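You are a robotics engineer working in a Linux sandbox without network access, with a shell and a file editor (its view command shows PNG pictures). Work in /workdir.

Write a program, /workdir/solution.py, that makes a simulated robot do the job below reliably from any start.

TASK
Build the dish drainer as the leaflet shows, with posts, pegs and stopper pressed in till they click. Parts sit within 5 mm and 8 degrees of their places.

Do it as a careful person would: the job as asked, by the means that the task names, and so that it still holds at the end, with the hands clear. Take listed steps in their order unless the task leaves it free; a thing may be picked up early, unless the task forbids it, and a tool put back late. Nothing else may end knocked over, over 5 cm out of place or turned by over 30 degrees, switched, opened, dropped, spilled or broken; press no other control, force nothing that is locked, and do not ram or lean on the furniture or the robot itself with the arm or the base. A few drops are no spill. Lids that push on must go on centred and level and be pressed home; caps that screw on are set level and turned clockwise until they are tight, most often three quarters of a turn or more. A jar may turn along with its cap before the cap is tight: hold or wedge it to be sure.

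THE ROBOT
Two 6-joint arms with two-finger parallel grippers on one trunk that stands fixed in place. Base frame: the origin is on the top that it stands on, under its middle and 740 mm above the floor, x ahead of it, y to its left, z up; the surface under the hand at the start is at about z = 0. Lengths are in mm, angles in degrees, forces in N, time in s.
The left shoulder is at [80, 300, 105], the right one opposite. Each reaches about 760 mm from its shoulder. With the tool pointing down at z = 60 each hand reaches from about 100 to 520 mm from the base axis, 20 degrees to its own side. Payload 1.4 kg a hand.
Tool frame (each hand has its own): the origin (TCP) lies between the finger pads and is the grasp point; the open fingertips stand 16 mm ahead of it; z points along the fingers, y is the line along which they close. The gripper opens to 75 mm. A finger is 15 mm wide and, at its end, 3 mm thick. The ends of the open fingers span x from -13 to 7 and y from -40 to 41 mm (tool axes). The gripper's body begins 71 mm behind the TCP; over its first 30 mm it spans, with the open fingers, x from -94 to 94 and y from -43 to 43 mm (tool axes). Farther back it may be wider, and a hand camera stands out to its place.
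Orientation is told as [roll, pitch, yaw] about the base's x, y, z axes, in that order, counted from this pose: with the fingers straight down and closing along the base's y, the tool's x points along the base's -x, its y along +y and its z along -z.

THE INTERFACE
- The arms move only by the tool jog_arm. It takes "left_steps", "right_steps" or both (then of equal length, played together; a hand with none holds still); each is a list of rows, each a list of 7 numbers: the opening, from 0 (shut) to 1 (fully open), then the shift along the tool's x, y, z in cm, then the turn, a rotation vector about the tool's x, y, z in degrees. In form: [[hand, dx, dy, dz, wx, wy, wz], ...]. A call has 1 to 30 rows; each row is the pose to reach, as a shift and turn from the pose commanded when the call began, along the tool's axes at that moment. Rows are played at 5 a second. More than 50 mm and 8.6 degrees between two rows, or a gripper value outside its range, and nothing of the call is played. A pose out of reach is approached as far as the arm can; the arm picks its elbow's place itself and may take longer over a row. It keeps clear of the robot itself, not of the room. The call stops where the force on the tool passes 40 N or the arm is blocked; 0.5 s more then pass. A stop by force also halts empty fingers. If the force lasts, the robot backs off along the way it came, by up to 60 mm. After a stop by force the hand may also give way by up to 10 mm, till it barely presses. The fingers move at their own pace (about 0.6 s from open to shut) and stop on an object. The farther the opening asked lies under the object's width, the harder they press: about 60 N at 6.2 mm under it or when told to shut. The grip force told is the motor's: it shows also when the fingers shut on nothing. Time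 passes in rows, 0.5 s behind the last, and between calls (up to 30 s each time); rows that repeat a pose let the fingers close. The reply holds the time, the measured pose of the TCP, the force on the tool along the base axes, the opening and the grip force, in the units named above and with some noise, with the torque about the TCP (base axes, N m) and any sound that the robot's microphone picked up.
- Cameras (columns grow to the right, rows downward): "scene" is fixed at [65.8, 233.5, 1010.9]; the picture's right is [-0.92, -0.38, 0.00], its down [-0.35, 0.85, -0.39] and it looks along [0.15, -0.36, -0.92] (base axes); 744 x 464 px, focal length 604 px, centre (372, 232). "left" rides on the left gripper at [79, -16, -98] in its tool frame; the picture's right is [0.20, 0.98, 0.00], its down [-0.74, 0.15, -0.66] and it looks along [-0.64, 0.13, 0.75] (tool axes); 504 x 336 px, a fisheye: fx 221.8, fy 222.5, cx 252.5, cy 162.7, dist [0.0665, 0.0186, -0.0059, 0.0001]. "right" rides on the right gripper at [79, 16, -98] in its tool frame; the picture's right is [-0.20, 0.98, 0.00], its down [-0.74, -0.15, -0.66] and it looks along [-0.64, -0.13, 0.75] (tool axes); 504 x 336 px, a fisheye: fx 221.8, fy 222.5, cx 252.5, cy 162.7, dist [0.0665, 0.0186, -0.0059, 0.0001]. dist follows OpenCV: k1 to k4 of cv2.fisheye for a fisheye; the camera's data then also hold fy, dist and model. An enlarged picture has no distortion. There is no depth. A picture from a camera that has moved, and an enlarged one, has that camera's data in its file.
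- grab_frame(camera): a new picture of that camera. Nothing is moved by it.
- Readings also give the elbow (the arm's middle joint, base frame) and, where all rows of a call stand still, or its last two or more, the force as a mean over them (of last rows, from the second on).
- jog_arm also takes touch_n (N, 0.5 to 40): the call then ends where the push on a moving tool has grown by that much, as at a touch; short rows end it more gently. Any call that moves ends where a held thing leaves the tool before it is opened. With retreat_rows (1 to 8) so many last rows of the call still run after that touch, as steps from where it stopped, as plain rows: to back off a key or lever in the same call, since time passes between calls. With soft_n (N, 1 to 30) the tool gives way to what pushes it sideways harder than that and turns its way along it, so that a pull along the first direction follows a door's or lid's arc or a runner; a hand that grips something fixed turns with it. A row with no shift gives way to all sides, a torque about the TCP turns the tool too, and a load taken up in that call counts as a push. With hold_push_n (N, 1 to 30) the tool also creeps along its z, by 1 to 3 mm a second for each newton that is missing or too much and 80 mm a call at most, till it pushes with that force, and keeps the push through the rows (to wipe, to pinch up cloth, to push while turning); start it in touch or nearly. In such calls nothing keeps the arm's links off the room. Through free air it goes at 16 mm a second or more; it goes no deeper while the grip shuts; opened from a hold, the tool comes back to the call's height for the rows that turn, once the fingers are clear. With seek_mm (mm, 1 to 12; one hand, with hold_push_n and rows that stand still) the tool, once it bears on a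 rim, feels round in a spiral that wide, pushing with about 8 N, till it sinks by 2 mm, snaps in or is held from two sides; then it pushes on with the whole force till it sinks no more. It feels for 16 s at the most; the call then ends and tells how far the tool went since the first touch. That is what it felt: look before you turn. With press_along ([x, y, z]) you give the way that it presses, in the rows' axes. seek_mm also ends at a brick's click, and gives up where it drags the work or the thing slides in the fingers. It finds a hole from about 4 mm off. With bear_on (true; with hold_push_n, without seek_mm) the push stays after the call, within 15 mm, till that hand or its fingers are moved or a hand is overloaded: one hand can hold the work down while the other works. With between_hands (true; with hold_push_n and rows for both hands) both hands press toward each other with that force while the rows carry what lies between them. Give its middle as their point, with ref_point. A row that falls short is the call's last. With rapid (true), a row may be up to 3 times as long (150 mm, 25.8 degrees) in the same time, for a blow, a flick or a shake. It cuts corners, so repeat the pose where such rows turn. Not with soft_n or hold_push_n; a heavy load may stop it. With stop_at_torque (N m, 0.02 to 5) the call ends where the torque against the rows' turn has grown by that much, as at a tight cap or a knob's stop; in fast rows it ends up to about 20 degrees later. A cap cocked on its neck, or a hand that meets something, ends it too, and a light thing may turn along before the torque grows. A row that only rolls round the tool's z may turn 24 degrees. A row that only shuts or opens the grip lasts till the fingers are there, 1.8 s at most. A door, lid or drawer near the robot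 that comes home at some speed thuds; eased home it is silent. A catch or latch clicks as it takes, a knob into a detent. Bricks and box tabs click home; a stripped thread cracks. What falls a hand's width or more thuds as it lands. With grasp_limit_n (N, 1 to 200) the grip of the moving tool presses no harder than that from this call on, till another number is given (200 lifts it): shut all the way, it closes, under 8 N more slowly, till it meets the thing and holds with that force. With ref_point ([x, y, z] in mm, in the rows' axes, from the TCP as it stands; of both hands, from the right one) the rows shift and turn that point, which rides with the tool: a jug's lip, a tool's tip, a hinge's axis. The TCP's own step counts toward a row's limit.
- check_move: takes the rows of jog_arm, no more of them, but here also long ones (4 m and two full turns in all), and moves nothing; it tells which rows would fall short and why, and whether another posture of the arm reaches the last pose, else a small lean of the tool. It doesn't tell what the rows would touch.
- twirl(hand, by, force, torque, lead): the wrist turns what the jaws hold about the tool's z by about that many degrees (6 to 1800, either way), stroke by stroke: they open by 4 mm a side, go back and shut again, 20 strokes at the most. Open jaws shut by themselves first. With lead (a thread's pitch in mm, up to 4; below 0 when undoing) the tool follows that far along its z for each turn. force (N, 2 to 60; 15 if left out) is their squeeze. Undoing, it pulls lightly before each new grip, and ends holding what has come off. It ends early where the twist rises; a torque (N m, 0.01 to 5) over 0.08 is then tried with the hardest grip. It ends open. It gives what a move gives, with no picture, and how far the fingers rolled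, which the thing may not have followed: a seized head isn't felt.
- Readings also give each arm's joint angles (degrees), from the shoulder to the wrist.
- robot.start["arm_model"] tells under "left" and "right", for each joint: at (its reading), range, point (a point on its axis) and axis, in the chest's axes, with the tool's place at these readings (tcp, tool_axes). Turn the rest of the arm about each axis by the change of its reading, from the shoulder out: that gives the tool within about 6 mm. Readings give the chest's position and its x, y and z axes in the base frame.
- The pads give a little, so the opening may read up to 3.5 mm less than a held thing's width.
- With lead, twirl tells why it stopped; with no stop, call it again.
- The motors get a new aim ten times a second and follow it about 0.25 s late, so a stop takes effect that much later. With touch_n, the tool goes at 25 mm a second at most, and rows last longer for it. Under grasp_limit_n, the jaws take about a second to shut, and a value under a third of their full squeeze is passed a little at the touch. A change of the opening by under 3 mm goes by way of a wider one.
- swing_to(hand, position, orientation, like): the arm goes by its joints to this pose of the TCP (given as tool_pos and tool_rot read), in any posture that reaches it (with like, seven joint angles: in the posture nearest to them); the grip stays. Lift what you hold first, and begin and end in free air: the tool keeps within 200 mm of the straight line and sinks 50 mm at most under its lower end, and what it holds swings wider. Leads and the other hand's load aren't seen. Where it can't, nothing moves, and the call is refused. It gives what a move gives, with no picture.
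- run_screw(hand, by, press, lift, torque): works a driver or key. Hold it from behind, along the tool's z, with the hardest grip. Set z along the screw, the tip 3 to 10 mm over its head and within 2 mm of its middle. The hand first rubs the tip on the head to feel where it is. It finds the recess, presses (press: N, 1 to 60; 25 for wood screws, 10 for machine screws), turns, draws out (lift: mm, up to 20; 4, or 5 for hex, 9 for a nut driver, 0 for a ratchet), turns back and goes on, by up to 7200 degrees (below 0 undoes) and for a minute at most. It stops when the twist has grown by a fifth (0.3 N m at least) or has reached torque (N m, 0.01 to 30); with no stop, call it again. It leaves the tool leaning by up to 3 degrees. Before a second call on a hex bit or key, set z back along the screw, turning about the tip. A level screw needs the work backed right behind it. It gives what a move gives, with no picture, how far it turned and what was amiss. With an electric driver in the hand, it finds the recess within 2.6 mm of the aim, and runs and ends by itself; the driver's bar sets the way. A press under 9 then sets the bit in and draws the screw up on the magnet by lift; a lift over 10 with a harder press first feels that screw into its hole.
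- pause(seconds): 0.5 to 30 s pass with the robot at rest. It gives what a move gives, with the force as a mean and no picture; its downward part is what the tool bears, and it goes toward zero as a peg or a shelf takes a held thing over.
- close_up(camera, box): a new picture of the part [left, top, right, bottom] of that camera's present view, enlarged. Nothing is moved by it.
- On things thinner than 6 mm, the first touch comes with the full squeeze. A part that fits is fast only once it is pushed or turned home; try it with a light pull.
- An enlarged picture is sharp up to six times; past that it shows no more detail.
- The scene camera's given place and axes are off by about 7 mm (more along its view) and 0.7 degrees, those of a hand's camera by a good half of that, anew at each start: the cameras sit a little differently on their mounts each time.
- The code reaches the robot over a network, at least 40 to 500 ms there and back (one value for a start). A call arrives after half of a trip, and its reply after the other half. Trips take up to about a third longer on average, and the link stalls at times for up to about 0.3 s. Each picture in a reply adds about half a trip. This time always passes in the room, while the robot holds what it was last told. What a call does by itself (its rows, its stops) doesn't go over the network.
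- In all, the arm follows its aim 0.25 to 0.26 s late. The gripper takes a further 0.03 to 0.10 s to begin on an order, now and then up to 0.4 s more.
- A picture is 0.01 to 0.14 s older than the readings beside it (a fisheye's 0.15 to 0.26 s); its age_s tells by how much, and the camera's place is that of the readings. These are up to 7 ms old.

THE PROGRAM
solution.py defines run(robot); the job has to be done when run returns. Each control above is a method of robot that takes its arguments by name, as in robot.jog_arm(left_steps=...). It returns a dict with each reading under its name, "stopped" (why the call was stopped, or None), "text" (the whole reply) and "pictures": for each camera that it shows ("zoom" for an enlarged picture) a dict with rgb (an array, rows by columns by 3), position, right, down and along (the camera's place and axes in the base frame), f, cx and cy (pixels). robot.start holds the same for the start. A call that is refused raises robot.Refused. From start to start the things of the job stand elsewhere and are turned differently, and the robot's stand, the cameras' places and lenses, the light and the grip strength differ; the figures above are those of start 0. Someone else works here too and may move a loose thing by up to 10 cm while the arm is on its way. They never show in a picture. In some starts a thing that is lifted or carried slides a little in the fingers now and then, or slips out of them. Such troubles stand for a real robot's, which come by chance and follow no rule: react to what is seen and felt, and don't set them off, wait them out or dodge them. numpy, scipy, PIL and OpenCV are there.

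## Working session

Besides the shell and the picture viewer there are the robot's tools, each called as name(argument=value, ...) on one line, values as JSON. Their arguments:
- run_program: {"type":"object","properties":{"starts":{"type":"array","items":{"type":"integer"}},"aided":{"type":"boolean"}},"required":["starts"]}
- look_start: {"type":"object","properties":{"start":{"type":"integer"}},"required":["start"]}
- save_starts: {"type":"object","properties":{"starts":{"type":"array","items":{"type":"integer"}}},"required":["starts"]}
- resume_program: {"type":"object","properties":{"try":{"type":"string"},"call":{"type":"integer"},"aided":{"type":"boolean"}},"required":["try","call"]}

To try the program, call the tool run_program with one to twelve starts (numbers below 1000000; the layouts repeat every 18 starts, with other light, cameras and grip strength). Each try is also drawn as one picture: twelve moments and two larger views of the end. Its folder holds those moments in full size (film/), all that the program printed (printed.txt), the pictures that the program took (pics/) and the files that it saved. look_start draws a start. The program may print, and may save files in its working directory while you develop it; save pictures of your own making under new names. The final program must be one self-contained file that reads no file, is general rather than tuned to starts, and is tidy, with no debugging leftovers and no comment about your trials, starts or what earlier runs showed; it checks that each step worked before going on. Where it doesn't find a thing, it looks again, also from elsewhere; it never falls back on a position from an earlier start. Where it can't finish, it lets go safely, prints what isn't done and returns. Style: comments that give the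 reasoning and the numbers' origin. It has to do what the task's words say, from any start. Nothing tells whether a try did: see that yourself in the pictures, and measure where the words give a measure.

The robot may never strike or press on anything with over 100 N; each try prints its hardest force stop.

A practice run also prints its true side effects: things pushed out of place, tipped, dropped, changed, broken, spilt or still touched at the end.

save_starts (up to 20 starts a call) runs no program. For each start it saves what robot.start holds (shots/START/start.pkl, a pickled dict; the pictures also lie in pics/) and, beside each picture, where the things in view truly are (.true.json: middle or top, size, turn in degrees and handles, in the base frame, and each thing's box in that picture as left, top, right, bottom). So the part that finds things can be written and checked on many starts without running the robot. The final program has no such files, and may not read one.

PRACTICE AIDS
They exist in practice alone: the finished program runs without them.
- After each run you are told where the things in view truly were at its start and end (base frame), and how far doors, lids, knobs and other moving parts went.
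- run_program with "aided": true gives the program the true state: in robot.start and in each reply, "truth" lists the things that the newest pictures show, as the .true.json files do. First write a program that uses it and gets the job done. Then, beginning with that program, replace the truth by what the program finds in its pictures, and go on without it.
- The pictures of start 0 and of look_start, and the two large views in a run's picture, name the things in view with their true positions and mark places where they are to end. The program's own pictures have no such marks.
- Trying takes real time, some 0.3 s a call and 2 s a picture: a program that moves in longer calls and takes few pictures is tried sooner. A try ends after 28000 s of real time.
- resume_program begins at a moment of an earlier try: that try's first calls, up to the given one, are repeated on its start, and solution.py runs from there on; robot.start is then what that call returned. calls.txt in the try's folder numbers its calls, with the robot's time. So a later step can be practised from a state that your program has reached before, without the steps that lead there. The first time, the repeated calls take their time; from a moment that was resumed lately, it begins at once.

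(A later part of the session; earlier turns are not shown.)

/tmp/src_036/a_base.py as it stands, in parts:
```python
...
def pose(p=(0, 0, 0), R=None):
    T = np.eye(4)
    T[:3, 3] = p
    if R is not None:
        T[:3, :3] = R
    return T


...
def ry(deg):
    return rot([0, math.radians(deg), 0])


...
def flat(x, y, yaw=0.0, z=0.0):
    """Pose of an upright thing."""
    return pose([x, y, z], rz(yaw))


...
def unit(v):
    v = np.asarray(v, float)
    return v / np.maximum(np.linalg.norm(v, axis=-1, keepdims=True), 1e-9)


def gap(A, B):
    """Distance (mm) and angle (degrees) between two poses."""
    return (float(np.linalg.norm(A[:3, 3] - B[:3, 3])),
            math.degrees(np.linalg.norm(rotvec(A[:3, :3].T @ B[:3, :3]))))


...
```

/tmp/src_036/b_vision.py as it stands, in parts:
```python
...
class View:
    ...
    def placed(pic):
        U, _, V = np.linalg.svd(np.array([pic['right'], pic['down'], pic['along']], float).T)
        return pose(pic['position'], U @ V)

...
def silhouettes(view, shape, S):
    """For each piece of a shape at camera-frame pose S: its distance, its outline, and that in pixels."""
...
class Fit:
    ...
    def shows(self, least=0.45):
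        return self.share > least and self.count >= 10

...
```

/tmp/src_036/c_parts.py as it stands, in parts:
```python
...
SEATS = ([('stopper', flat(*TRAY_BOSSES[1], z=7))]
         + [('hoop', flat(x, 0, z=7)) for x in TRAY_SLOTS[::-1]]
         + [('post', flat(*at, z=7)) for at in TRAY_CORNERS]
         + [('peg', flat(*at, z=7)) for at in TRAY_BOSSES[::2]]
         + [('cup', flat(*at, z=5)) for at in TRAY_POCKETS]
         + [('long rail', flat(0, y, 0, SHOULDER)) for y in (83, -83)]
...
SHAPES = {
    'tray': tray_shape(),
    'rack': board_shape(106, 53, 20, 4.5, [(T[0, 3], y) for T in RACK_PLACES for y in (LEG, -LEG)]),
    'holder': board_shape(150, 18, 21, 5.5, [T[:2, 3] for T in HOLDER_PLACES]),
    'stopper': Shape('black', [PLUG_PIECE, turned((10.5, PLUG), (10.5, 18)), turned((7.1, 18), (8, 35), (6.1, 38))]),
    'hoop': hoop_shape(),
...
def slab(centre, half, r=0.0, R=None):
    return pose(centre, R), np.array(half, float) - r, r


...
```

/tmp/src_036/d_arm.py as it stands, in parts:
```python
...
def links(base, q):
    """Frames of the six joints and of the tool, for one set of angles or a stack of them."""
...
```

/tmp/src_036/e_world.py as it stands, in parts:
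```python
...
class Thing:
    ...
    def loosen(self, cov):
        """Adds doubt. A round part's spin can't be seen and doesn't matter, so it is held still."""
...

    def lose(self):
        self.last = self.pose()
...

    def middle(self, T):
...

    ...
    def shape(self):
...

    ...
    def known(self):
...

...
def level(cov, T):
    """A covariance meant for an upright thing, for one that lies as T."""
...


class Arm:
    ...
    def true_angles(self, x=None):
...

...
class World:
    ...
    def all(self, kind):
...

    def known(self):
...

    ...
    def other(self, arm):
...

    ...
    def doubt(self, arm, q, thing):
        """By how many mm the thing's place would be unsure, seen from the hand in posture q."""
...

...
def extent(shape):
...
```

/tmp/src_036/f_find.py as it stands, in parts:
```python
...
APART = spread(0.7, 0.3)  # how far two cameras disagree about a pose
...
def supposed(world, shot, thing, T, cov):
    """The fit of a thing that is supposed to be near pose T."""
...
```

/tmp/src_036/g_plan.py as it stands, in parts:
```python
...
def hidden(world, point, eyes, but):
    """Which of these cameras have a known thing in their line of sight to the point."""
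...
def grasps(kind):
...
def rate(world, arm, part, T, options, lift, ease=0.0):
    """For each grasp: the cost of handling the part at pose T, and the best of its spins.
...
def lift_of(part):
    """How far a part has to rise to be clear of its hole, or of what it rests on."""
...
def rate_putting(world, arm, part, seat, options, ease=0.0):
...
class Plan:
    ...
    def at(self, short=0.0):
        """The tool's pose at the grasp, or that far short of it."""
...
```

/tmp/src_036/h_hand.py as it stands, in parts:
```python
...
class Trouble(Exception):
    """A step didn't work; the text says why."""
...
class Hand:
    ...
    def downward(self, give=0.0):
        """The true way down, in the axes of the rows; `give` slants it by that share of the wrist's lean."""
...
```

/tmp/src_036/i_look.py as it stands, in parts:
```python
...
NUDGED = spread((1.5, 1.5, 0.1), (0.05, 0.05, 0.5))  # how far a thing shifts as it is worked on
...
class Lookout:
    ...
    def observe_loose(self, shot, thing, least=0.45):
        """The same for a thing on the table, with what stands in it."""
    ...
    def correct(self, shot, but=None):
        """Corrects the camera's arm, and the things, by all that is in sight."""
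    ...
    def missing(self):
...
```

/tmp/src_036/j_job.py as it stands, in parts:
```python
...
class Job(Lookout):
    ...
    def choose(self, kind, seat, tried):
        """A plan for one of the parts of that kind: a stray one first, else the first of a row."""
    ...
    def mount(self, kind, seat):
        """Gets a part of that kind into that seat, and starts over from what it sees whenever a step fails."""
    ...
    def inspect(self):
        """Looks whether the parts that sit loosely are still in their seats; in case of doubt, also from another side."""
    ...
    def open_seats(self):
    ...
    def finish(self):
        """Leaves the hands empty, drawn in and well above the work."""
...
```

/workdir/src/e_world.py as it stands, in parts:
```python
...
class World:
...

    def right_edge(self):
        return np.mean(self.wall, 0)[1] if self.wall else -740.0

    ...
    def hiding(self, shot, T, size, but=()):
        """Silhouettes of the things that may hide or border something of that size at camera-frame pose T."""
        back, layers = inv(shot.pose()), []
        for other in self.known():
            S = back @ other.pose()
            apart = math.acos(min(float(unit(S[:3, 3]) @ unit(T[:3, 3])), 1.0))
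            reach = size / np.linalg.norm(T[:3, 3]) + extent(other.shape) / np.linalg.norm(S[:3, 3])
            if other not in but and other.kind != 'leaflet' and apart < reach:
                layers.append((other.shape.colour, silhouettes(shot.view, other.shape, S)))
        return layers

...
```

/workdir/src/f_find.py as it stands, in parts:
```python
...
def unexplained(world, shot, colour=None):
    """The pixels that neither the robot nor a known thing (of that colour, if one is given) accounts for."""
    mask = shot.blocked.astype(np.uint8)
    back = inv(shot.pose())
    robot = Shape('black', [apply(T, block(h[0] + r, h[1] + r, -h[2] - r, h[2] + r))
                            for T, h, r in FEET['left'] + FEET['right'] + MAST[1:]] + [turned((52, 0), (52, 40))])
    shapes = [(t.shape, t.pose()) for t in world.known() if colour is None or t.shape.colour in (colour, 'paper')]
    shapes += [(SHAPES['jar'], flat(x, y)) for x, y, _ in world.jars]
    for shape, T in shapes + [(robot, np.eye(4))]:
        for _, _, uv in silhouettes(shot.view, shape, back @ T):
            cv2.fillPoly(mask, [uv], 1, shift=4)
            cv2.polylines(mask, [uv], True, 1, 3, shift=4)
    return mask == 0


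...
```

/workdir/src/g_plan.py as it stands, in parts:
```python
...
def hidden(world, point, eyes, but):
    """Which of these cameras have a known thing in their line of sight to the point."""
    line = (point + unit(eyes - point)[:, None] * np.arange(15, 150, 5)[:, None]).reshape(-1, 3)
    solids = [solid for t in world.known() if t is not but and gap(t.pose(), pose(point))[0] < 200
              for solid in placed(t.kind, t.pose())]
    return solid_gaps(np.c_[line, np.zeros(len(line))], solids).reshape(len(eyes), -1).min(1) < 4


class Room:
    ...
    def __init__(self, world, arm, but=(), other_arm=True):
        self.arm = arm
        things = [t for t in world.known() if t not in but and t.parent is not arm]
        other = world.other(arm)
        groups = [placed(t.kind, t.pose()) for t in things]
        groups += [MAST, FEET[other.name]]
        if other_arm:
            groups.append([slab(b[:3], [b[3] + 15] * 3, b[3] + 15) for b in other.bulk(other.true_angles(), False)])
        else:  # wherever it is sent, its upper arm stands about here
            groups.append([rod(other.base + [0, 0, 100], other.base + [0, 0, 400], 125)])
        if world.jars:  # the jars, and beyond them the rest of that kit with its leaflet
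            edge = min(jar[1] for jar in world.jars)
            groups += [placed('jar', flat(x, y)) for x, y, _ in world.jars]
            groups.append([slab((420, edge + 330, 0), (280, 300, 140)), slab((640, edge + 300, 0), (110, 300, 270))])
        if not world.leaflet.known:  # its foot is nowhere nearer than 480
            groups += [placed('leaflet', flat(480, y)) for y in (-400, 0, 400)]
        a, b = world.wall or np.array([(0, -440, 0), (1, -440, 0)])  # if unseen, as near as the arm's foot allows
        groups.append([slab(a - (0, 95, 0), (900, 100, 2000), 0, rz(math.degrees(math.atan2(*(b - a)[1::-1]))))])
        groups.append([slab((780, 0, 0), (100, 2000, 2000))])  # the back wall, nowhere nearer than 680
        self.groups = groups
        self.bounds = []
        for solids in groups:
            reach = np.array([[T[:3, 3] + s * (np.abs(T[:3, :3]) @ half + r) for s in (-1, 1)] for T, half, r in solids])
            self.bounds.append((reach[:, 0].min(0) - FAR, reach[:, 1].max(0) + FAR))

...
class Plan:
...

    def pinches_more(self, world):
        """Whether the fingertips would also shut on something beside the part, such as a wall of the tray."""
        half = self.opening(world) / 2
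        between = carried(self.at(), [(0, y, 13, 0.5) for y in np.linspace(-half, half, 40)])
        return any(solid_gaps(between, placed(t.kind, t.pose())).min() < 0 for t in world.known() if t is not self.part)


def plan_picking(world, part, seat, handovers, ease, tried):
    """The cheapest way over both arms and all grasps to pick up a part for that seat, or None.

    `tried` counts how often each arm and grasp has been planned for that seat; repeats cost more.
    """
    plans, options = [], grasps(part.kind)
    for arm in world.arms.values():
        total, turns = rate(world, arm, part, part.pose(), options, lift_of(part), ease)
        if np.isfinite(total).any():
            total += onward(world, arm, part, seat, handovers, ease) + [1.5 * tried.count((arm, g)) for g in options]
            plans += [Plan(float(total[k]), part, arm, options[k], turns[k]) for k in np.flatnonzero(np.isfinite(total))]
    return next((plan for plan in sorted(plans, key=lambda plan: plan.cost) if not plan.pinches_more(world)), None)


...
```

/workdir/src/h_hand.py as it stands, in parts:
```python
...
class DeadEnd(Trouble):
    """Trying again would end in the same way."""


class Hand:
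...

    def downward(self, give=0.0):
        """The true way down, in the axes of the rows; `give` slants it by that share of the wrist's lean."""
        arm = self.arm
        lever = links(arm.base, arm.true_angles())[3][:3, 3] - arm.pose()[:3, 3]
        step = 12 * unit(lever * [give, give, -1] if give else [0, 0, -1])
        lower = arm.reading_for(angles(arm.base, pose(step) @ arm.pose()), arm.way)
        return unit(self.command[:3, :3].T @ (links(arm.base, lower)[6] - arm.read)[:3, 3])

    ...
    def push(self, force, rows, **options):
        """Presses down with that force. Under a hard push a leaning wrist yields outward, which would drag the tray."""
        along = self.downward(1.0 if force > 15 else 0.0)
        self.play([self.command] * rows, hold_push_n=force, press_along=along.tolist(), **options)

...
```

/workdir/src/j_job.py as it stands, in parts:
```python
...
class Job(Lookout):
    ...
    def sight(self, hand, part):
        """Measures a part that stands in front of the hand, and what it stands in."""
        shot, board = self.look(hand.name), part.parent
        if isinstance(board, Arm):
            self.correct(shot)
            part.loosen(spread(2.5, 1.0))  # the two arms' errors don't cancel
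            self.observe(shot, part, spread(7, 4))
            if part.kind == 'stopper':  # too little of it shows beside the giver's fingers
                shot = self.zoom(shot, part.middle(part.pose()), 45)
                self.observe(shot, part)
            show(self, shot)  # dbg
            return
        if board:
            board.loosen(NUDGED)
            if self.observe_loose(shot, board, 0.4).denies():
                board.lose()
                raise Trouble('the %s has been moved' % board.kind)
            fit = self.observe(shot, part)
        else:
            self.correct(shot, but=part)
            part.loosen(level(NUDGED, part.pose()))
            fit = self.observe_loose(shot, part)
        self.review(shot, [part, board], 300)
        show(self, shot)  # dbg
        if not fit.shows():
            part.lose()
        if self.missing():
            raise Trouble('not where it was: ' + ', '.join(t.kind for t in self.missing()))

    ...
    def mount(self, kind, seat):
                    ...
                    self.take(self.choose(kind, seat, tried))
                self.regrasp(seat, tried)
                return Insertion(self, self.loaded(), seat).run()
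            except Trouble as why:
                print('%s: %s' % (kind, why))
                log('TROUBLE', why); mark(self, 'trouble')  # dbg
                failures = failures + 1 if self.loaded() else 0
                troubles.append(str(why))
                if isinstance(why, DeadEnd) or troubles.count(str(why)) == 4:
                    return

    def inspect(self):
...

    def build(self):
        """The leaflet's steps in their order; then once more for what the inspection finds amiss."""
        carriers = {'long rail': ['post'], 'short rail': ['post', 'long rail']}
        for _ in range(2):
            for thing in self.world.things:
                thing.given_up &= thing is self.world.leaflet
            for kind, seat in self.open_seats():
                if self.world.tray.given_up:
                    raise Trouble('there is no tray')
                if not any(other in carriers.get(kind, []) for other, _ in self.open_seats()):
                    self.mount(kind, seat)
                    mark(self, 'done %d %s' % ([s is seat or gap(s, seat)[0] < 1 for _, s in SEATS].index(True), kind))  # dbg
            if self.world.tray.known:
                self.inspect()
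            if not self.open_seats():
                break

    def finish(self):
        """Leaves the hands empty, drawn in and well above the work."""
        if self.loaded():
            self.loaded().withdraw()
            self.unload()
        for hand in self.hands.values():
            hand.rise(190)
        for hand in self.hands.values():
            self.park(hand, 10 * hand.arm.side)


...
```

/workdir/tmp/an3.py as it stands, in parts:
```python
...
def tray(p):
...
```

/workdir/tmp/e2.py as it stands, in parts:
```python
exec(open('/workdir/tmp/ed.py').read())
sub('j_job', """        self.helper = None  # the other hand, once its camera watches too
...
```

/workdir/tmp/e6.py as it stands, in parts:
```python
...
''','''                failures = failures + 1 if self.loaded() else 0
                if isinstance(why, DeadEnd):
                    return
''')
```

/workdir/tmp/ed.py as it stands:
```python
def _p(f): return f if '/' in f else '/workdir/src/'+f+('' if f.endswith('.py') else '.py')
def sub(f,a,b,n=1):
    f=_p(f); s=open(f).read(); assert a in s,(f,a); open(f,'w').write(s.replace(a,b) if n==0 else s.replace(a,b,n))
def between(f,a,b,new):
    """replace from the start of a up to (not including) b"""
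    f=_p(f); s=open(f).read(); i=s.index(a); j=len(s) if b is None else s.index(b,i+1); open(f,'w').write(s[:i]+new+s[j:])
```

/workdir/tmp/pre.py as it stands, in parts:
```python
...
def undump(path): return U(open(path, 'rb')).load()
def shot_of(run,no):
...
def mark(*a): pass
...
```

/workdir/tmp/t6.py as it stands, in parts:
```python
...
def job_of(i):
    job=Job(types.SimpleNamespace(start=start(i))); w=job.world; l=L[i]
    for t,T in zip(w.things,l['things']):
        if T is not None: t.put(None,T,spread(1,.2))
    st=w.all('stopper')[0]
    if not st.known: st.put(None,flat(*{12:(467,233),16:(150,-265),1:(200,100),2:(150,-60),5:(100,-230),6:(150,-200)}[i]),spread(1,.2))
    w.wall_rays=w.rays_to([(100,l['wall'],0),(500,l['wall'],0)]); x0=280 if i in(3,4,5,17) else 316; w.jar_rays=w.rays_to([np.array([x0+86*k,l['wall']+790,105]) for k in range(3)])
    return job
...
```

```bash
cd /workdir && export OMP_NUM_THREADS=1 OPENBLAS_NUM_THREADS=1 && cat > tmp/z3.py <<'E'
exec(open('/workdir/tmp/pre.py').read())
log=lambda *a:None
import time
for no in (60,188,206,227,243,259,278,297,316,341):
    job=undump('/workdir/runs/036_start127/st/job%04d.pkl'%no); w=job.world
    st=w.all('stopper')[0]; t0=time.time()
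    print(no,[sum(p.home for p in w.all(k)) for k in('hoop','post','peg','cup')],np.round(st.pose()[:3,3]),np.round(w.jars)[:,:2].tolist(),end=' ')
    for arm in w.arms.values():
        print(arm.name,[np.round(rate(w,arm,st,st.pose(),grasps('stopper'),lift_of(st),e)[0].min(),1) for e in (0,3,7)],[np.round(rate_putting(w,arm,st,SEATS[0][1],grasps('stopper'),e)[0].min(),1) for e in (0,3,7)],end=' ')
    try:
        pl=job.choose('stopper',SEATS[0][1],[]); print('PLAN',pl.arm.name,round(pl.cost,1),np.round(pl.at()[:3,2],2))
    except Trouble as e: print(e, round(time.time()-t0,1))
E
python3 tmp/z3.py 2>&1 | sed 's/np.float64//g'; sed -n 1,60p src/c_parts.py; sed -n 150,179p src/c_parts.py
```

```text
60 [0, 0, 0, 0] [335. 247.  13.] [[318.0, 298.0], [401.0, 297.0], [484.0, 298.0]] left [(inf), (inf), (inf)] [(0.0), (0.0), (0.0)] right [(inf), (inf), (inf)] [(0.0), (0.0), (0.0)] no way to take the stopper 3.0
188 [6, 0, 0, 0] [335. 247.  13.] [[318.0, 297.0], [401.0, 297.0], [484.0, 297.0]] left [(inf), (inf), (inf)] [(inf), (inf), (12.5)] right [(inf), (inf), (inf)] [(0.4), (0.4), (0.4)] no way to take the stopper 3.9
206 [6, 1, 0, 0] [335. 247.  13.] [[318.0, 297.0], [401.0, 297.0], [484.0, 297.0]] left [(inf), (inf), (inf)] [(inf), (inf), (12.4)] right [(inf), (12.1), (12.1)] [(0.4), (0.4), (0.4)] PLAN right 48.1 [ 0.42  0.38 -0.83]
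227 [6, 2, 0, 0] [335. 247.  13.] [[318.0, 298.0], [401.0, 298.0], [483.0, 298.0]] left [(inf), (10.5), (10.5)] [(inf), (inf), (12.2)] right [(5.9), (5.9), (5.9)] [(0.6), (0.6), (0.6)] PLAN left 27.9 [ 0.42  0.38 -0.83]
243 [6, 3, 0, 0] [335. 247.  13.] [[318.0, 298.0], [401.0, 298.0], [483.0, 298.0]] left [(inf), (1.5), (1.5)] [(inf), (inf), (12.3)] right [(6.4), (1.7), (1.7)] [(0.6), (0.6), (0.6)] PLAN left 19.0 [ 0.42  0.38 -0.83]
259 [6, 4, 0, 0] [335. 247.  13.] [[318.0, 298.0], [401.0, 297.0], [483.0, 298.0]] left [(2.0), (1.5), (1.5)] [(inf), (inf), (12.7)] right [(3.8), (1.7), (1.7)] [(0.6), (0.6), (0.6)] PLAN left 20.1 [ 0.17  0.44 -0.88]
278 [6, 4, 1, 0] [335. 247.  13.] [[318.0, 298.0], [400.0, 298.0], [483.0, 298.0]] left [(2.0), (1.5), (1.5)] [(inf), (inf), (12.3)] right [(3.8), (1.7), (1.7)] [(0.6), (0.6), (0.6)] PLAN left 22.0 [ 0.17  0.44 -0.88]
297 [6, 4, 2, 0] [335. 247.  13.] [[318.0, 298.0], [400.0, 298.0], [483.0, 298.0]] left [(2.0), (1.5), (1.5)] [(inf), (inf), (38.8)] right [(3.8), (1.7), (1.7)] [(1.3), (1.3), (1.3)] PLAN left 22.6 [ 0.17  0.44 -0.88]
316 [6, 4, 2, 1] [335. 247.  13.] [[318.0, 298.0], [401.0, 297.0], [483.0, 297.0]] left [(2.1), (1.6), (1.6)] [(inf), (inf), (38.7)] right [(4.1), (1.8), (1.8)] [(11.1), (11.1), (11.1)] PLAN left 31.8 [ 0.17  0.44 -0.88]
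341 [6, 4, 2, 2] [335. 247.  13.] [[318.0, 298.0], [401.0, 297.0], [483.0, 297.0]] left [(2.2), (1.6), (1.6)] [(inf), (inf), (46.3)] right [(4.1), (1.8), (1.8)] [(15.8), (15.8), (15.8)] PLAN left 36.6 [ 0.17  0.44 -0.88]


# ---------------------------------------------------------------- the kit
# All sizes are in mm, measured in close-ups. A part's origin is the middle of its foot, z is up.
# On the tray, x runs along its length towards the cups.

TRAY_TOP = 21.0   # top of the sockets and of the two hole strips
TRAY_CORNERS = [(sx * 143.0, sy * 83.0) for sx in (1, -1) for sy in (1, -1)]
TRAY_BOSSES = [(51.0, y) for y in (48.0, 0.0, -48.0)]
TRAY_SLOTS = [-118.0 + 27.0 * i for i in range(6)]
TRAY_POCKETS = [(104.0, 34.0), (104.0, -34.0)]
LEG = 40.0        # half the distance between a hoop's legs
PLUG = 14.0       # length of the plug under a post, a peg, the stopper or a hoop's leg
SHOULDER = 61.0   # height of a seated post's shoulder, which carries the rails
PIN_TOP = 92.0
RAIL = 14.0       # a rail's height; it is 18 wide
LEAFLET_LEAN = 31.5
JAR_LID = 105.0   # mean height of the lids of the neighbouring kit's jars
BENCH = 785.0     # from those jars to the wall on the right
HOLDER_PLACES = [flat(-132 + 44 * i, 0, z=7) for i in range(7)]  # one empty hole, four posts, two pegs
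RACK_PLACES = [flat(-90 + 36 * i, 0, z=7) for i in range(6)]
# The leaflet's steps 2 to 8. The hoops go in from the right, so that the hand has room on its left.
SEATS = ([('stopper', flat(*TRAY_BOSSES[1], z=7))]
         + [('hoop', flat(x, 0, z=7)) for x in TRAY_SLOTS[::-1]]
         + [('post', flat(*at, z=7)) for at in TRAY_CORNERS]
         + [('peg', flat(*at, z=7)) for at in TRAY_BOSSES[::2]]
         + [('cup', flat(*at, z=5)) for at in TRAY_POCKETS]
         + [('long rail', flat(0, y, 0, SHOULDER)) for y in (83, -83)]
         + [('short rail', flat(x, 0, 90, SHOULDER + RAIL)) for x in (143, -143)])
# How far each part goes down from where it meets its hole or pin.
DEPTH = {'stopper': PLUG, 'post': PLUG, 'peg': PLUG, 'hoop': PLUG, 'cup': 12.0,
         'long rail': PIN_TOP - SHOULDER, 'short rail': PIN_TOP - SHOULDER - RAIL}
PLUGGED = ('stopper', 'post', 'peg')
RAILS = {'long rail': 308.0, 'short rail': 188.0}  # lengths; the holes are 11 from the ends
STEADY = ('cup', *RAILS)  # these can be stood on the table
# The points that have to find a hole or a pin, and how far off they may be: the hole's mouth less the tip.
TIPS = {kind: np.zeros((1, 3)) for kind in PLUGGED}
TIPS.update({'hoop': np.array([[0, LEG, 0], [0, -LEG, 0]]), 'cup': np.array([[20, 24, 0], [-20, -24, 0]])})
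TIPS.update({kind: np.array([[s * (length / 2 - 11), 0, 0] for s in (1, -1)]) for kind, length in RAILS.items()})
CATCH = {'stopper': 2.2, 'post': 2.2, 'peg': 2.2, 'hoop': 1.6, 'cup': 1.4, 'long rail': 2.3, 'short rail': 2.3}
# How a part stands in its hole or on its pins: a hoop may lean sideways, a cup may turn a little.
IN_HOLE = {kind: spread((0.4, 0.4, 0.3), (0.7, 0.7, 0)) for kind in PLUGGED}
IN_HOLE.update({'hoop': spread((0.4, 0.35, 0.3), (0.25, 2.5, 0.4)), 'cup': spread((1.2, 1.2, 0.3), (0.4, 0.4, 2))})
CLICKED = spread((0.15, 0.15, 0.1), (0.2, 0.2, 0))
IN_HOLE.update({kind: spread((0.6, 0.6, 0.4), (1.0, 0.3, 0.3)) for kind in RAILS})


def lying(height, middle, turn):
    """A part turned over, with the point `middle` up its axis at that height above the origin."""
    return pose((0, 0, height), turn) @ pose((0, 0, -middle))


# The ways in which a part comes to rest after a fall.
FALLEN = {
    'stopper': [lying(10.1, 20, ry(98.5)), lying(19, 19, ry(180))],
    'post': [lying(8, 42, ry(90))], 'peg': [lying(7.9, 53, ry(91))], 'hoop': [lying(5, 42, ry(90))],
    'cup': [lying(22, 40, ry(88)), lying(26, 40, ry(88) @ rz(90)), lying(40, 40, ry(180))],
    **dict.fromkeys(RAILS, [lying(9, RAIL / 2, rx(90))]),
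}

    z = unit(b - a)
    x = unit(np.cross(z, [0.3, 0.9, 0.1]))
    return slab((a + b) / 2, [r, r, r + np.linalg.norm(b - a) / 2], r, np.stack([x, np.cross(z, x), z], 1))


def rods(path, r):
    return [rod(a, b, r) for a, b in zip(path, path[1:])]


SOLIDS = {
    'tray': [slab((0, 0, 2), (158, 98, 2))]
            + [slab((104 + s * 23.5, 0, 9), (1.5, 63, 8)) for s in (1, -1)]  # the pockets' walls
            + [slab((104, y, 9), (25, half, 8)) for y, half in ((61.5, 1.5), (0, 8), (-61.5, 1.5))]
            + [slab((*at, 11), (10.4, 10.4, 10), 5) for at in TRAY_CORNERS + TRAY_BOSSES]
            + [piece for s in (1, -1) for piece in (slab((s * 157.5, 0, 9), (2.5, 100, 8)),
                                                    slab((0, s * 97.5, 9), (160, 2.5, 8)),
                                                    slab((-50.5, s * LEG, 11), (79.5, 9, 10)))],
    'rack': [slab((0, 0, 10), (106, 53, 10))],
    'holder': [slab((0, 0, 10.5), (150, 18, 10.5))],
    'stopper': [rod((0, 0, 5), (0, 0, 12), 5), rod((0, 0, 20), (0, 0, 31), 7.6)]
               + rods(ring(8.5, 16, 8)[[*range(8), 0]], 2),
    'hoop': rods(arch((LEG, 5), (LEG, 55), (33, 68), (20, 75)), 5),
    'post': [rod((0, 0, 5), (0, 0, 12), 5), rod((0, 0, 20), (0, 0, 48), 8), rod((0, 0, 54), (0, 0, 81), 4)],
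    'peg': [rod((0, 0, 5), (0, 0, 12), 5), rod((0, 0, 20), (0, 0, 98), 8)],
    'cup': [slab((s * 21.5, 0, 40), (1.5, 27, 40), 1.5) for s in (1, -1)]
           + [slab((0, s * 25.5, 40), (23, 1.5, 40), 1.5) for s in (1, -1)],
    **{kind: [slab((0, 0, 7), (length / 2, 9, 7), 3)] for kind, length in RAILS.items()},
    'jar': [slab((0, 0, 50), (19, 32, 62), 12, rz(turn)) for turn in (0, 60, 120)],
    'leaflet': [slab(ry(LEAFLET_LEAN) @ [20, 0, 150], (22, 212, 150), 0, ry(LEAFLET_LEAN))],
}
```

```bash
cd /workdir && export OMP_NUM_THREADS=1 OPENBLAS_NUM_THREADS=1 && cat > /tmp/e1.py <<'E'
exec(open('/workdir/tmp/ed.py').read())
sub('e_world','''    def right_edge(self):''','''    def standing(self, but=()):
        """The kind, shape and pose of all that is known to stand about, the jars included."""
        return ([(t.kind, t.shape, t.pose()) for t in self.known() if t not in but]
                + [('jar', SHAPES['jar'], flat(x, y)) for x, y, _ in self.jars])

    def right_edge(self):''')
between('e_world','''        for other in self.known():
            S = back @ other.pose()''','''        return layers''','''        for kind, shape, there in self.standing(but):
            S = back @ there
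            apart = math.acos(min(float(unit(S[:3, 3]) @ unit(T[:3, 3])), 1.0))
            reach = size / np.linalg.norm(T[:3, 3]) + extent(shape) / np.linalg.norm(S[:3, 3])
            if kind != 'leaflet' and apart < reach:
                layers.append((shape.colour, silhouettes(shot.view, shape, S)))
''')
sub('f_find','''    shapes = [(t.shape, t.pose()) for t in world.known() if colour is None or t.shape.colour in (colour, 'paper')]
    shapes += [(SHAPES['jar'], flat(x, y)) for x, y, _ in world.jars]
''','''    shapes = [(shape, T) for _, shape, T in world.standing() if colour is None or shape.colour in (colour, 'paper', 'blue')]
''')
sub('g_plan','''    solids = [solid for t in world.known() if t is not but and gap(t.pose(), pose(point))[0] < 200
              for solid in placed(t.kind, t.pose())]
''','''    solids = [solid for kind, _, T in world.standing([but]) if gap(T, pose(point))[0] < 200 for solid in placed(kind, T)]
''')
sub('g_plan','''        if world.jars:  # the jars, and beyond them the rest of that kit with its leaflet
            edge = min(jar[1] for jar in world.jars)
            groups += [placed('jar', flat(x, y)) for x, y, _ in world.jars]
''','''        if world.jars:  # the jars, the tap 80 mm in front of them, and beyond them the rest of that kit with its leaflet
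            front, edge, _ = np.min(world.jars, 0)
            groups += [placed('jar', flat(x, y)) for x, y, _ in world.jars]
            groups.append([slab((front - 80, edge + 30, 60), (16, 40, 75), 10)])
''')
sub('g_plan','''    def pinches_more(self, world):''','''    def blind(self, world):
        """Whether something hides a loose part from the hand's camera just before the grasp."""
        part, eye = self.part, (self.at(self.back) @ self.arm.camera.local)[None, :3, 3]
        return part.parent is None and hidden(world, part.middle(part.pose()), eye, part)[0]

    def pinches_more(self, world):''')
sub('g_plan','''    return next((plan for plan in sorted(plans, key=lambda plan: plan.cost) if not plan.pinches_more(world)), None)''',
'''    plans.sort(key=lambda plan: plan.cost + 10 * plan.blind(world))
    return next((plan for plan in plans if not plan.pinches_more(world)), None)''')
E
python3 /tmp/e1.py; cat > tmp/z4.py <<'E'
exec(open('/workdir/tmp/pre.py').read())
log=lambda *a:None
import time
for run,nos in (('036_start127',(18,20,41)),('026_start55',(16,18,40)),('032_start55',(16,18)),('035_start91',(34,36)),('034_start73',(38,40))):
  for no in nos:
    try: w,s=shot_of(run,no)
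    except Exception as e: print(run,no,e); continue
    st=w.all('stopper')[0]; job=Job.__new__(Job); job.world=w
    job.correct(s,but=st); st.loosen(level(NUDGED,st.pose())); fit=job.observe_loose(s,st)
    print(run,no,round(fit.share,2),fit.count,fit.total,'doubt',round(w.doubt(s.arm,s.arm.true_angles(),st),1),hidden(w,st.middle(st.pose()),s.pose()[None,:3,3],st))
for no in (35,58,410,428):
    w,s=shot_of('036_start127',no); st=w.all('stopper')[0]; job=Job.__new__(Job); job.world=w; job.correct(s,but=st)
    T=flat(423,235.4) if no==35 else flat(335,247,-5)@pose((0,0,13.06),ry(98.5))
    fit=supposed(w,s,st,T,APART); print(no,fit.share,fit.total,hidden(w,st.middle(T),s.pose()[None,:3,3],st))
E
python3 tmp/z4.py
```

```text
036_start127 18 0.0 0 0 doubt 3.6 [ True]
036_start127 20 0.0 0 0 doubt 2.4 [ True]
036_start127 41 0.0 0 19 doubt 3.5 [ True]
026_start55 16 0.0 0 0 doubt 4.9 [ True]
026_start55 18 0.0 0 0 doubt 2.3 [ True]
026_start55 40 1.0 40 40 doubt 1.4 [False]
032_start55 16 0.78 21 27 doubt 1.7 [ True]
032_start55 18 0.88 23 26 doubt 1.1 [ True]
035_start91 34 0.78 18 23 doubt 1.4 [ True]
035_start91 36 0.85 22 26 doubt 1.1 [ True]
034_start73 38 0.78 32 41 doubt 1.4 [False]
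034_start73 40 0.86 36 42 doubt 1.2 [False]
35 0.0 0 [ True]
58 0.0 0 [ True]
410 0.041666666666666664 24 [ True]
428 0.0 0 [ True]
```

```bash
cd /workdir && export OMP_NUM_THREADS=1 OPENBLAS_NUM_THREADS=1 && cat > /tmp/e2.py <<'E'
exec(open('/workdir/tmp/ed.py').read())
sub('j_job','''        if not fit.shows():
            part.lose()
        if self.missing():''','''        # A part that is merely hidden is taken where it was last seen, if the open fingers allow for the doubt.
        if not fit.shows() and (fit.total >= 10 or self.world.doubt(hand.arm, hand.arm.true_angles(), part) > 3.5):
            part.lose()
        if self.missing():''')
sub('j_job','''                if isinstance(why, DeadEnd) or troubles.count(str(why)) == 4:
                    return
''','''                if isinstance(why, DeadEnd):
                    raise
                if troubles.count(str(why)) == 4:
                    return
''')
between('j_job','''    def build(self):''','''    def finish(self):''','''    def fill(self, seats):
        """Mounts a part in each of these seats, if what carries it is there. Returns those with no way to take their part."""
        carriers, put_off = {'long rail': ['post'], 'short rail': ['post', 'long rail']}, []
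        for kind, seat in seats:
            if self.world.tray.given_up:
                raise Trouble('there is no tray')
            if not any(other in carriers.get(kind, []) for other, _ in self.open_seats()):
                try:
                    self.mount(kind, seat)
                except DeadEnd:
                    put_off.append((kind, seat))
                mark(self, 'done %d %s' % ([s is seat or gap(s, seat)[0] < 1 for _, s in SEATS].index(True), kind))  # dbg
        return put_off

    def build(self):
        """The leaflet's steps in their order; then once more for what the inspection finds amiss."""
        for _ in range(2):
            for thing in self.world.things:
                thing.given_up &= thing is self.world.leaflet
            put_off = []  # a part that is hemmed in may be free once the next step has taken its neighbours away
            for step in dict(self.open_seats()):
                put_off = self.fill(put_off + [(kind, seat) for kind, seat in self.open_seats() if kind == step])
            if self.world.tray.known:
                self.inspect()
            if not self.open_seats():
                break

''')
sub('h_hand','''    """Trying again would end in the same way."""''','''    """Trying again at once would end in the same way."""''')
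sub('h_hand','''    def downward(self, give=0.0):
        """The true way down, in the axes of the rows; `give` slants it by that share of the wrist's lean."""
        arm = self.arm
        lever = links(arm.base, arm.true_angles())[3][:3, 3] - arm.pose()[:3, 3]
        step = 12 * unit(lever * [give, give, -1] if give else [0, 0, -1])
''','''    def downward(self, slanted=False):
        """The true way down, in the axes of the rows; or the way down slanted towards the wrist, as far as that leans."""
        arm = self.arm
        lever = links(arm.base, arm.true_angles())[3][:3, 3] - arm.pose()[:3, 3]
        step = 12 * unit(lever * [1, 1, -1] if slanted else [0, 0, -1])
''')
sub('h_hand','''self.downward(1.0 if force > 15 else 0.0)''','''self.downward(slanted=force > 15)''')
E
python3 /tmp/e2.py; cat tmp/pdiff.py; (cd /tmp; rm -rf /tmp/w036; mkdir -p /tmp/w036; sed 's#/workdir/src/#/tmp/src_036/#' /workdir/tmp/pre.py > /tmp/w036/pre.py; sed "s#/workdir/tmp/pre.py#/tmp/w036/pre.py#; s/1:(200,100)/1:(423,235)/" /workdir/tmp/t6.py > /tmp/w036/t6.py); sed -i 's/1:(200,100)/1:(423,235)/' tmp/t6.py; (timeout 560 python3 /tmp/w036/t6.py > /tmp/p_a0.txt 2>&1 &) ; timeout 560 python3 tmp/t6.py > /tmp/p_b0.txt 2>&1; sleep 5; diff <(sed 's/ [0-9]* [0-9.]*$//' /tmp/p_a0.txt) <(sed 's/ [0-9]* [0-9.]*$//' /tmp/p_b0.txt); wc -l /tmp/p_a0.txt /tmp/p_b0.txt
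```

```text
a=(open('/tmp/p_a0.txt').read()+open('/tmp/p_a1.txt').read()).splitlines()
b=(open('/tmp/p_b0.txt').read()+open('/tmp/p_b1.txt').read()).splitlines()
for x,y in zip(a,b):
    x,y=x.split(),y.split()
    print(x[0],[(u,v) for u,v in zip(x[1:-2],y[1:-2]) if u!=v])
11c11
< 10 stR10/0 hoR18/1 hoR10/3 hoR18/4 hoR18/4 hoR18/4 hoR18/4 poR35/2 poL35/2 poL20/0 poL20/0 peL35/3 peL28/1 cuR12/2 cuR12/2 loR35/4 loR12/1 shR35/5 shL45/7
---
> 10 stR10/0 hoR18/1 hoR10/3 hoR18/4 hoR18/4 hoR18/4 hoR18/4 poR35/2 poL35/2 poL20/0 poL20/0 peL35/3 peL28/1 cuR12/2 cuR12/2 loR35/4 loR12/1 shR35/5 shL45/20
16c16
< 15 stR10/0 hoR30/1 hoR20/2 hoR20/2 hoR20/2 hoR30/3 hoR30/3 poR20/0(far) poR20/0(far) poR20/0 poR20/0 peR20/1(far) peR28/1 cuR12/2(far) cuR12/2(far) loR30/7(NOVIEW) loR0/2 shR24/3(NOVIEW) shR12/2
---
> 15 stR28/1 hoR30/1 hoR20/2 hoR20/2 hoR20/2 hoR30/3 hoR30/3 poR20/0(far) poR20/0(far) poR20/0 poR20/0 peR20/1(far) peR28/1 cuR12/2(far) cuR12/2(far) loR30/7(NOVIEW) loR0/2 shR24/3(NOVIEW) shR12/2
  18 /tmp/p_a0.txt
  18 /tmp/p_b0.txt
  36 total
```

```bash
cd /workdir && export OMP_NUM_THREADS=1 OPENBLAS_NUM_THREADS=1 && sed -n 2p /tmp/p_b0.txt; cat > tmp/z5.py <<'E'
exec(open('/workdir/tmp/pre.py').read())
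log=lambda *a:None
import time
for run,no in (('036_start127',15),('026_start55',13),('032_start55',13),('035_start91',31),('034_start73',35)):
    try: w,s=shot_of(run,no)
    except Exception as e: print(run,no,e); continue
    job=Job.__new__(Job); job.world=w; t0=time.time(); tried=[]
    for k in range(3):
        pl=job.choose('stopper',SEATS[0][1],tried); print(run,'PLAN',pl.arm.name,round(pl.cost,1),np.round(pl.grasp.G[:3,3]),np.round(pl.at()[:3,2],2),pl.blind(w),round(time.time()-t0,1))
E
python3 tmp/z5.py; grep -h 'PLAN short rail' runs/036_start136/log.txt runs/034_start82/log.txt runs/034_start64/log.txt; ls runs/036_start136/st | grep job
```

```text
1 stL35/23 hoR18/1 hoR10/2 hoR20/3 hoR20/3 hoR20/3 hoR18/4 poR28/1 poR35/2 poL20/0 poL20/0 peR50/5 peL35/2 cuR24/4 cuR35/4 loR35/5 loR12/1 shR12/3 shL35/3 16 5.5
036_start127 PLAN left 28.4 [ 0.  0. 42.] [ 0.33  0.58 -0.74] True 4.5
036_start127 PLAN left 29.9 [ 0.  0. 42.] [ 0.33  0.58 -0.74] True 7.9
036_start127 PLAN left 30.4 [ 0.  0. 46.] [ 0.33  0.58 -0.74] True 11.5
026_start55 PLAN left 30.8 [ 0.  0. 42.] [ 0.41  0.53 -0.74] True 3.3
026_start55 PLAN left 31.3 [ 0.  0. 38.] [ 0.41  0.53 -0.74] True 6.2
026_start55 PLAN left 32.0 [ 0.  0. 46.] [ 0.41  0.53 -0.74] True 9.0
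032_start55 PLAN left 30.8 [ 0.  0. 42.] [ 0.41  0.53 -0.74] True 2.9
032_start55 PLAN left 31.2 [ 0.  0. 38.] [ 0.41  0.53 -0.74] True 5.9
032_start55 PLAN left 32.1 [ 0.  0. 46.] [ 0.41  0.53 -0.74] True 8.8
035_start91 PLAN left 31.2 [ 0.  0. 42.] [ 0.41  0.53 -0.74] True 2.9
035_start91 PLAN left 31.8 [ 0.  0. 38.] [ 0.41  0.53 -0.74] True 5.9
035_start91 PLAN left 32.4 [ 0.  0. 46.] [ 0.41  0.53 -0.74] True 8.8
[374 1048] PLAN short rail right 4.6 [-79.     0.    19.55] [ 0.57  0.   -0.82] [410.29 138.41  -0.24] [ 0. -0.  1.] 10 
[396 1116] PLAN short rail left 4.3 [-64.64   0.    18.56] [ 0.71  0.   -0.71] [359.46 282.44   0.21] [0. 0. 1.] 18 
[373 1332] PLAN short rail right 4.5 [-79.     0.    19.55] [ 0.57  0.   -0.82] [412.04 137.64  -0.07] [0. 0. 1.] 10 
[396 1408] PLAN short rail left 4.7 [-64.64   0.    18.56] [ 0.71  0.   -0.71] [360.61 282.4   -0.04] [0. 0. 1.] 10 
[426 1528] PLAN short rail right 4.4 [-79.     0.    19.55] [ 0.57  0.   -0.82] [410.4  137.22  -0.4 ] [0. 0. 1.] 10 
[448 1588] PLAN short rail left 4.4 [-64.64   0.    18.56] [ 0.71  0.   -0.71] [358.98 280.81   0.15] [0.01 0.   1.  ] 12 
job0028.pkl
job0047.pkl
job0067.pkl
job0092.pkl
job0118.pkl
job0144.pkl
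job0169.pkl
job0190.pkl
job0209.pkl
job0226.pkl
job0242.pkl
job0260.pkl
job0278.pkl
job0303.pkl
job0325.pkl
job0348.pkl
job0373.pkl
job0395.pkl
job0417.pklTraceback (most recent call last):
  File "/workdir/tmp/z5.py", line 9, in <module>
    pl=job.choose('stopper',SEATS[0][1],tried); print(run,'PLAN',pl.arm.name,round(pl.cost,1),np.round(pl.grasp.G[:3,3]),np.round(pl.at()[:3,2],2),pl.blind(w),round(time.time()-t0,1))
  File "<string>", line 2693, in choose
sol.DeadEnd: no way to take the stopper
```

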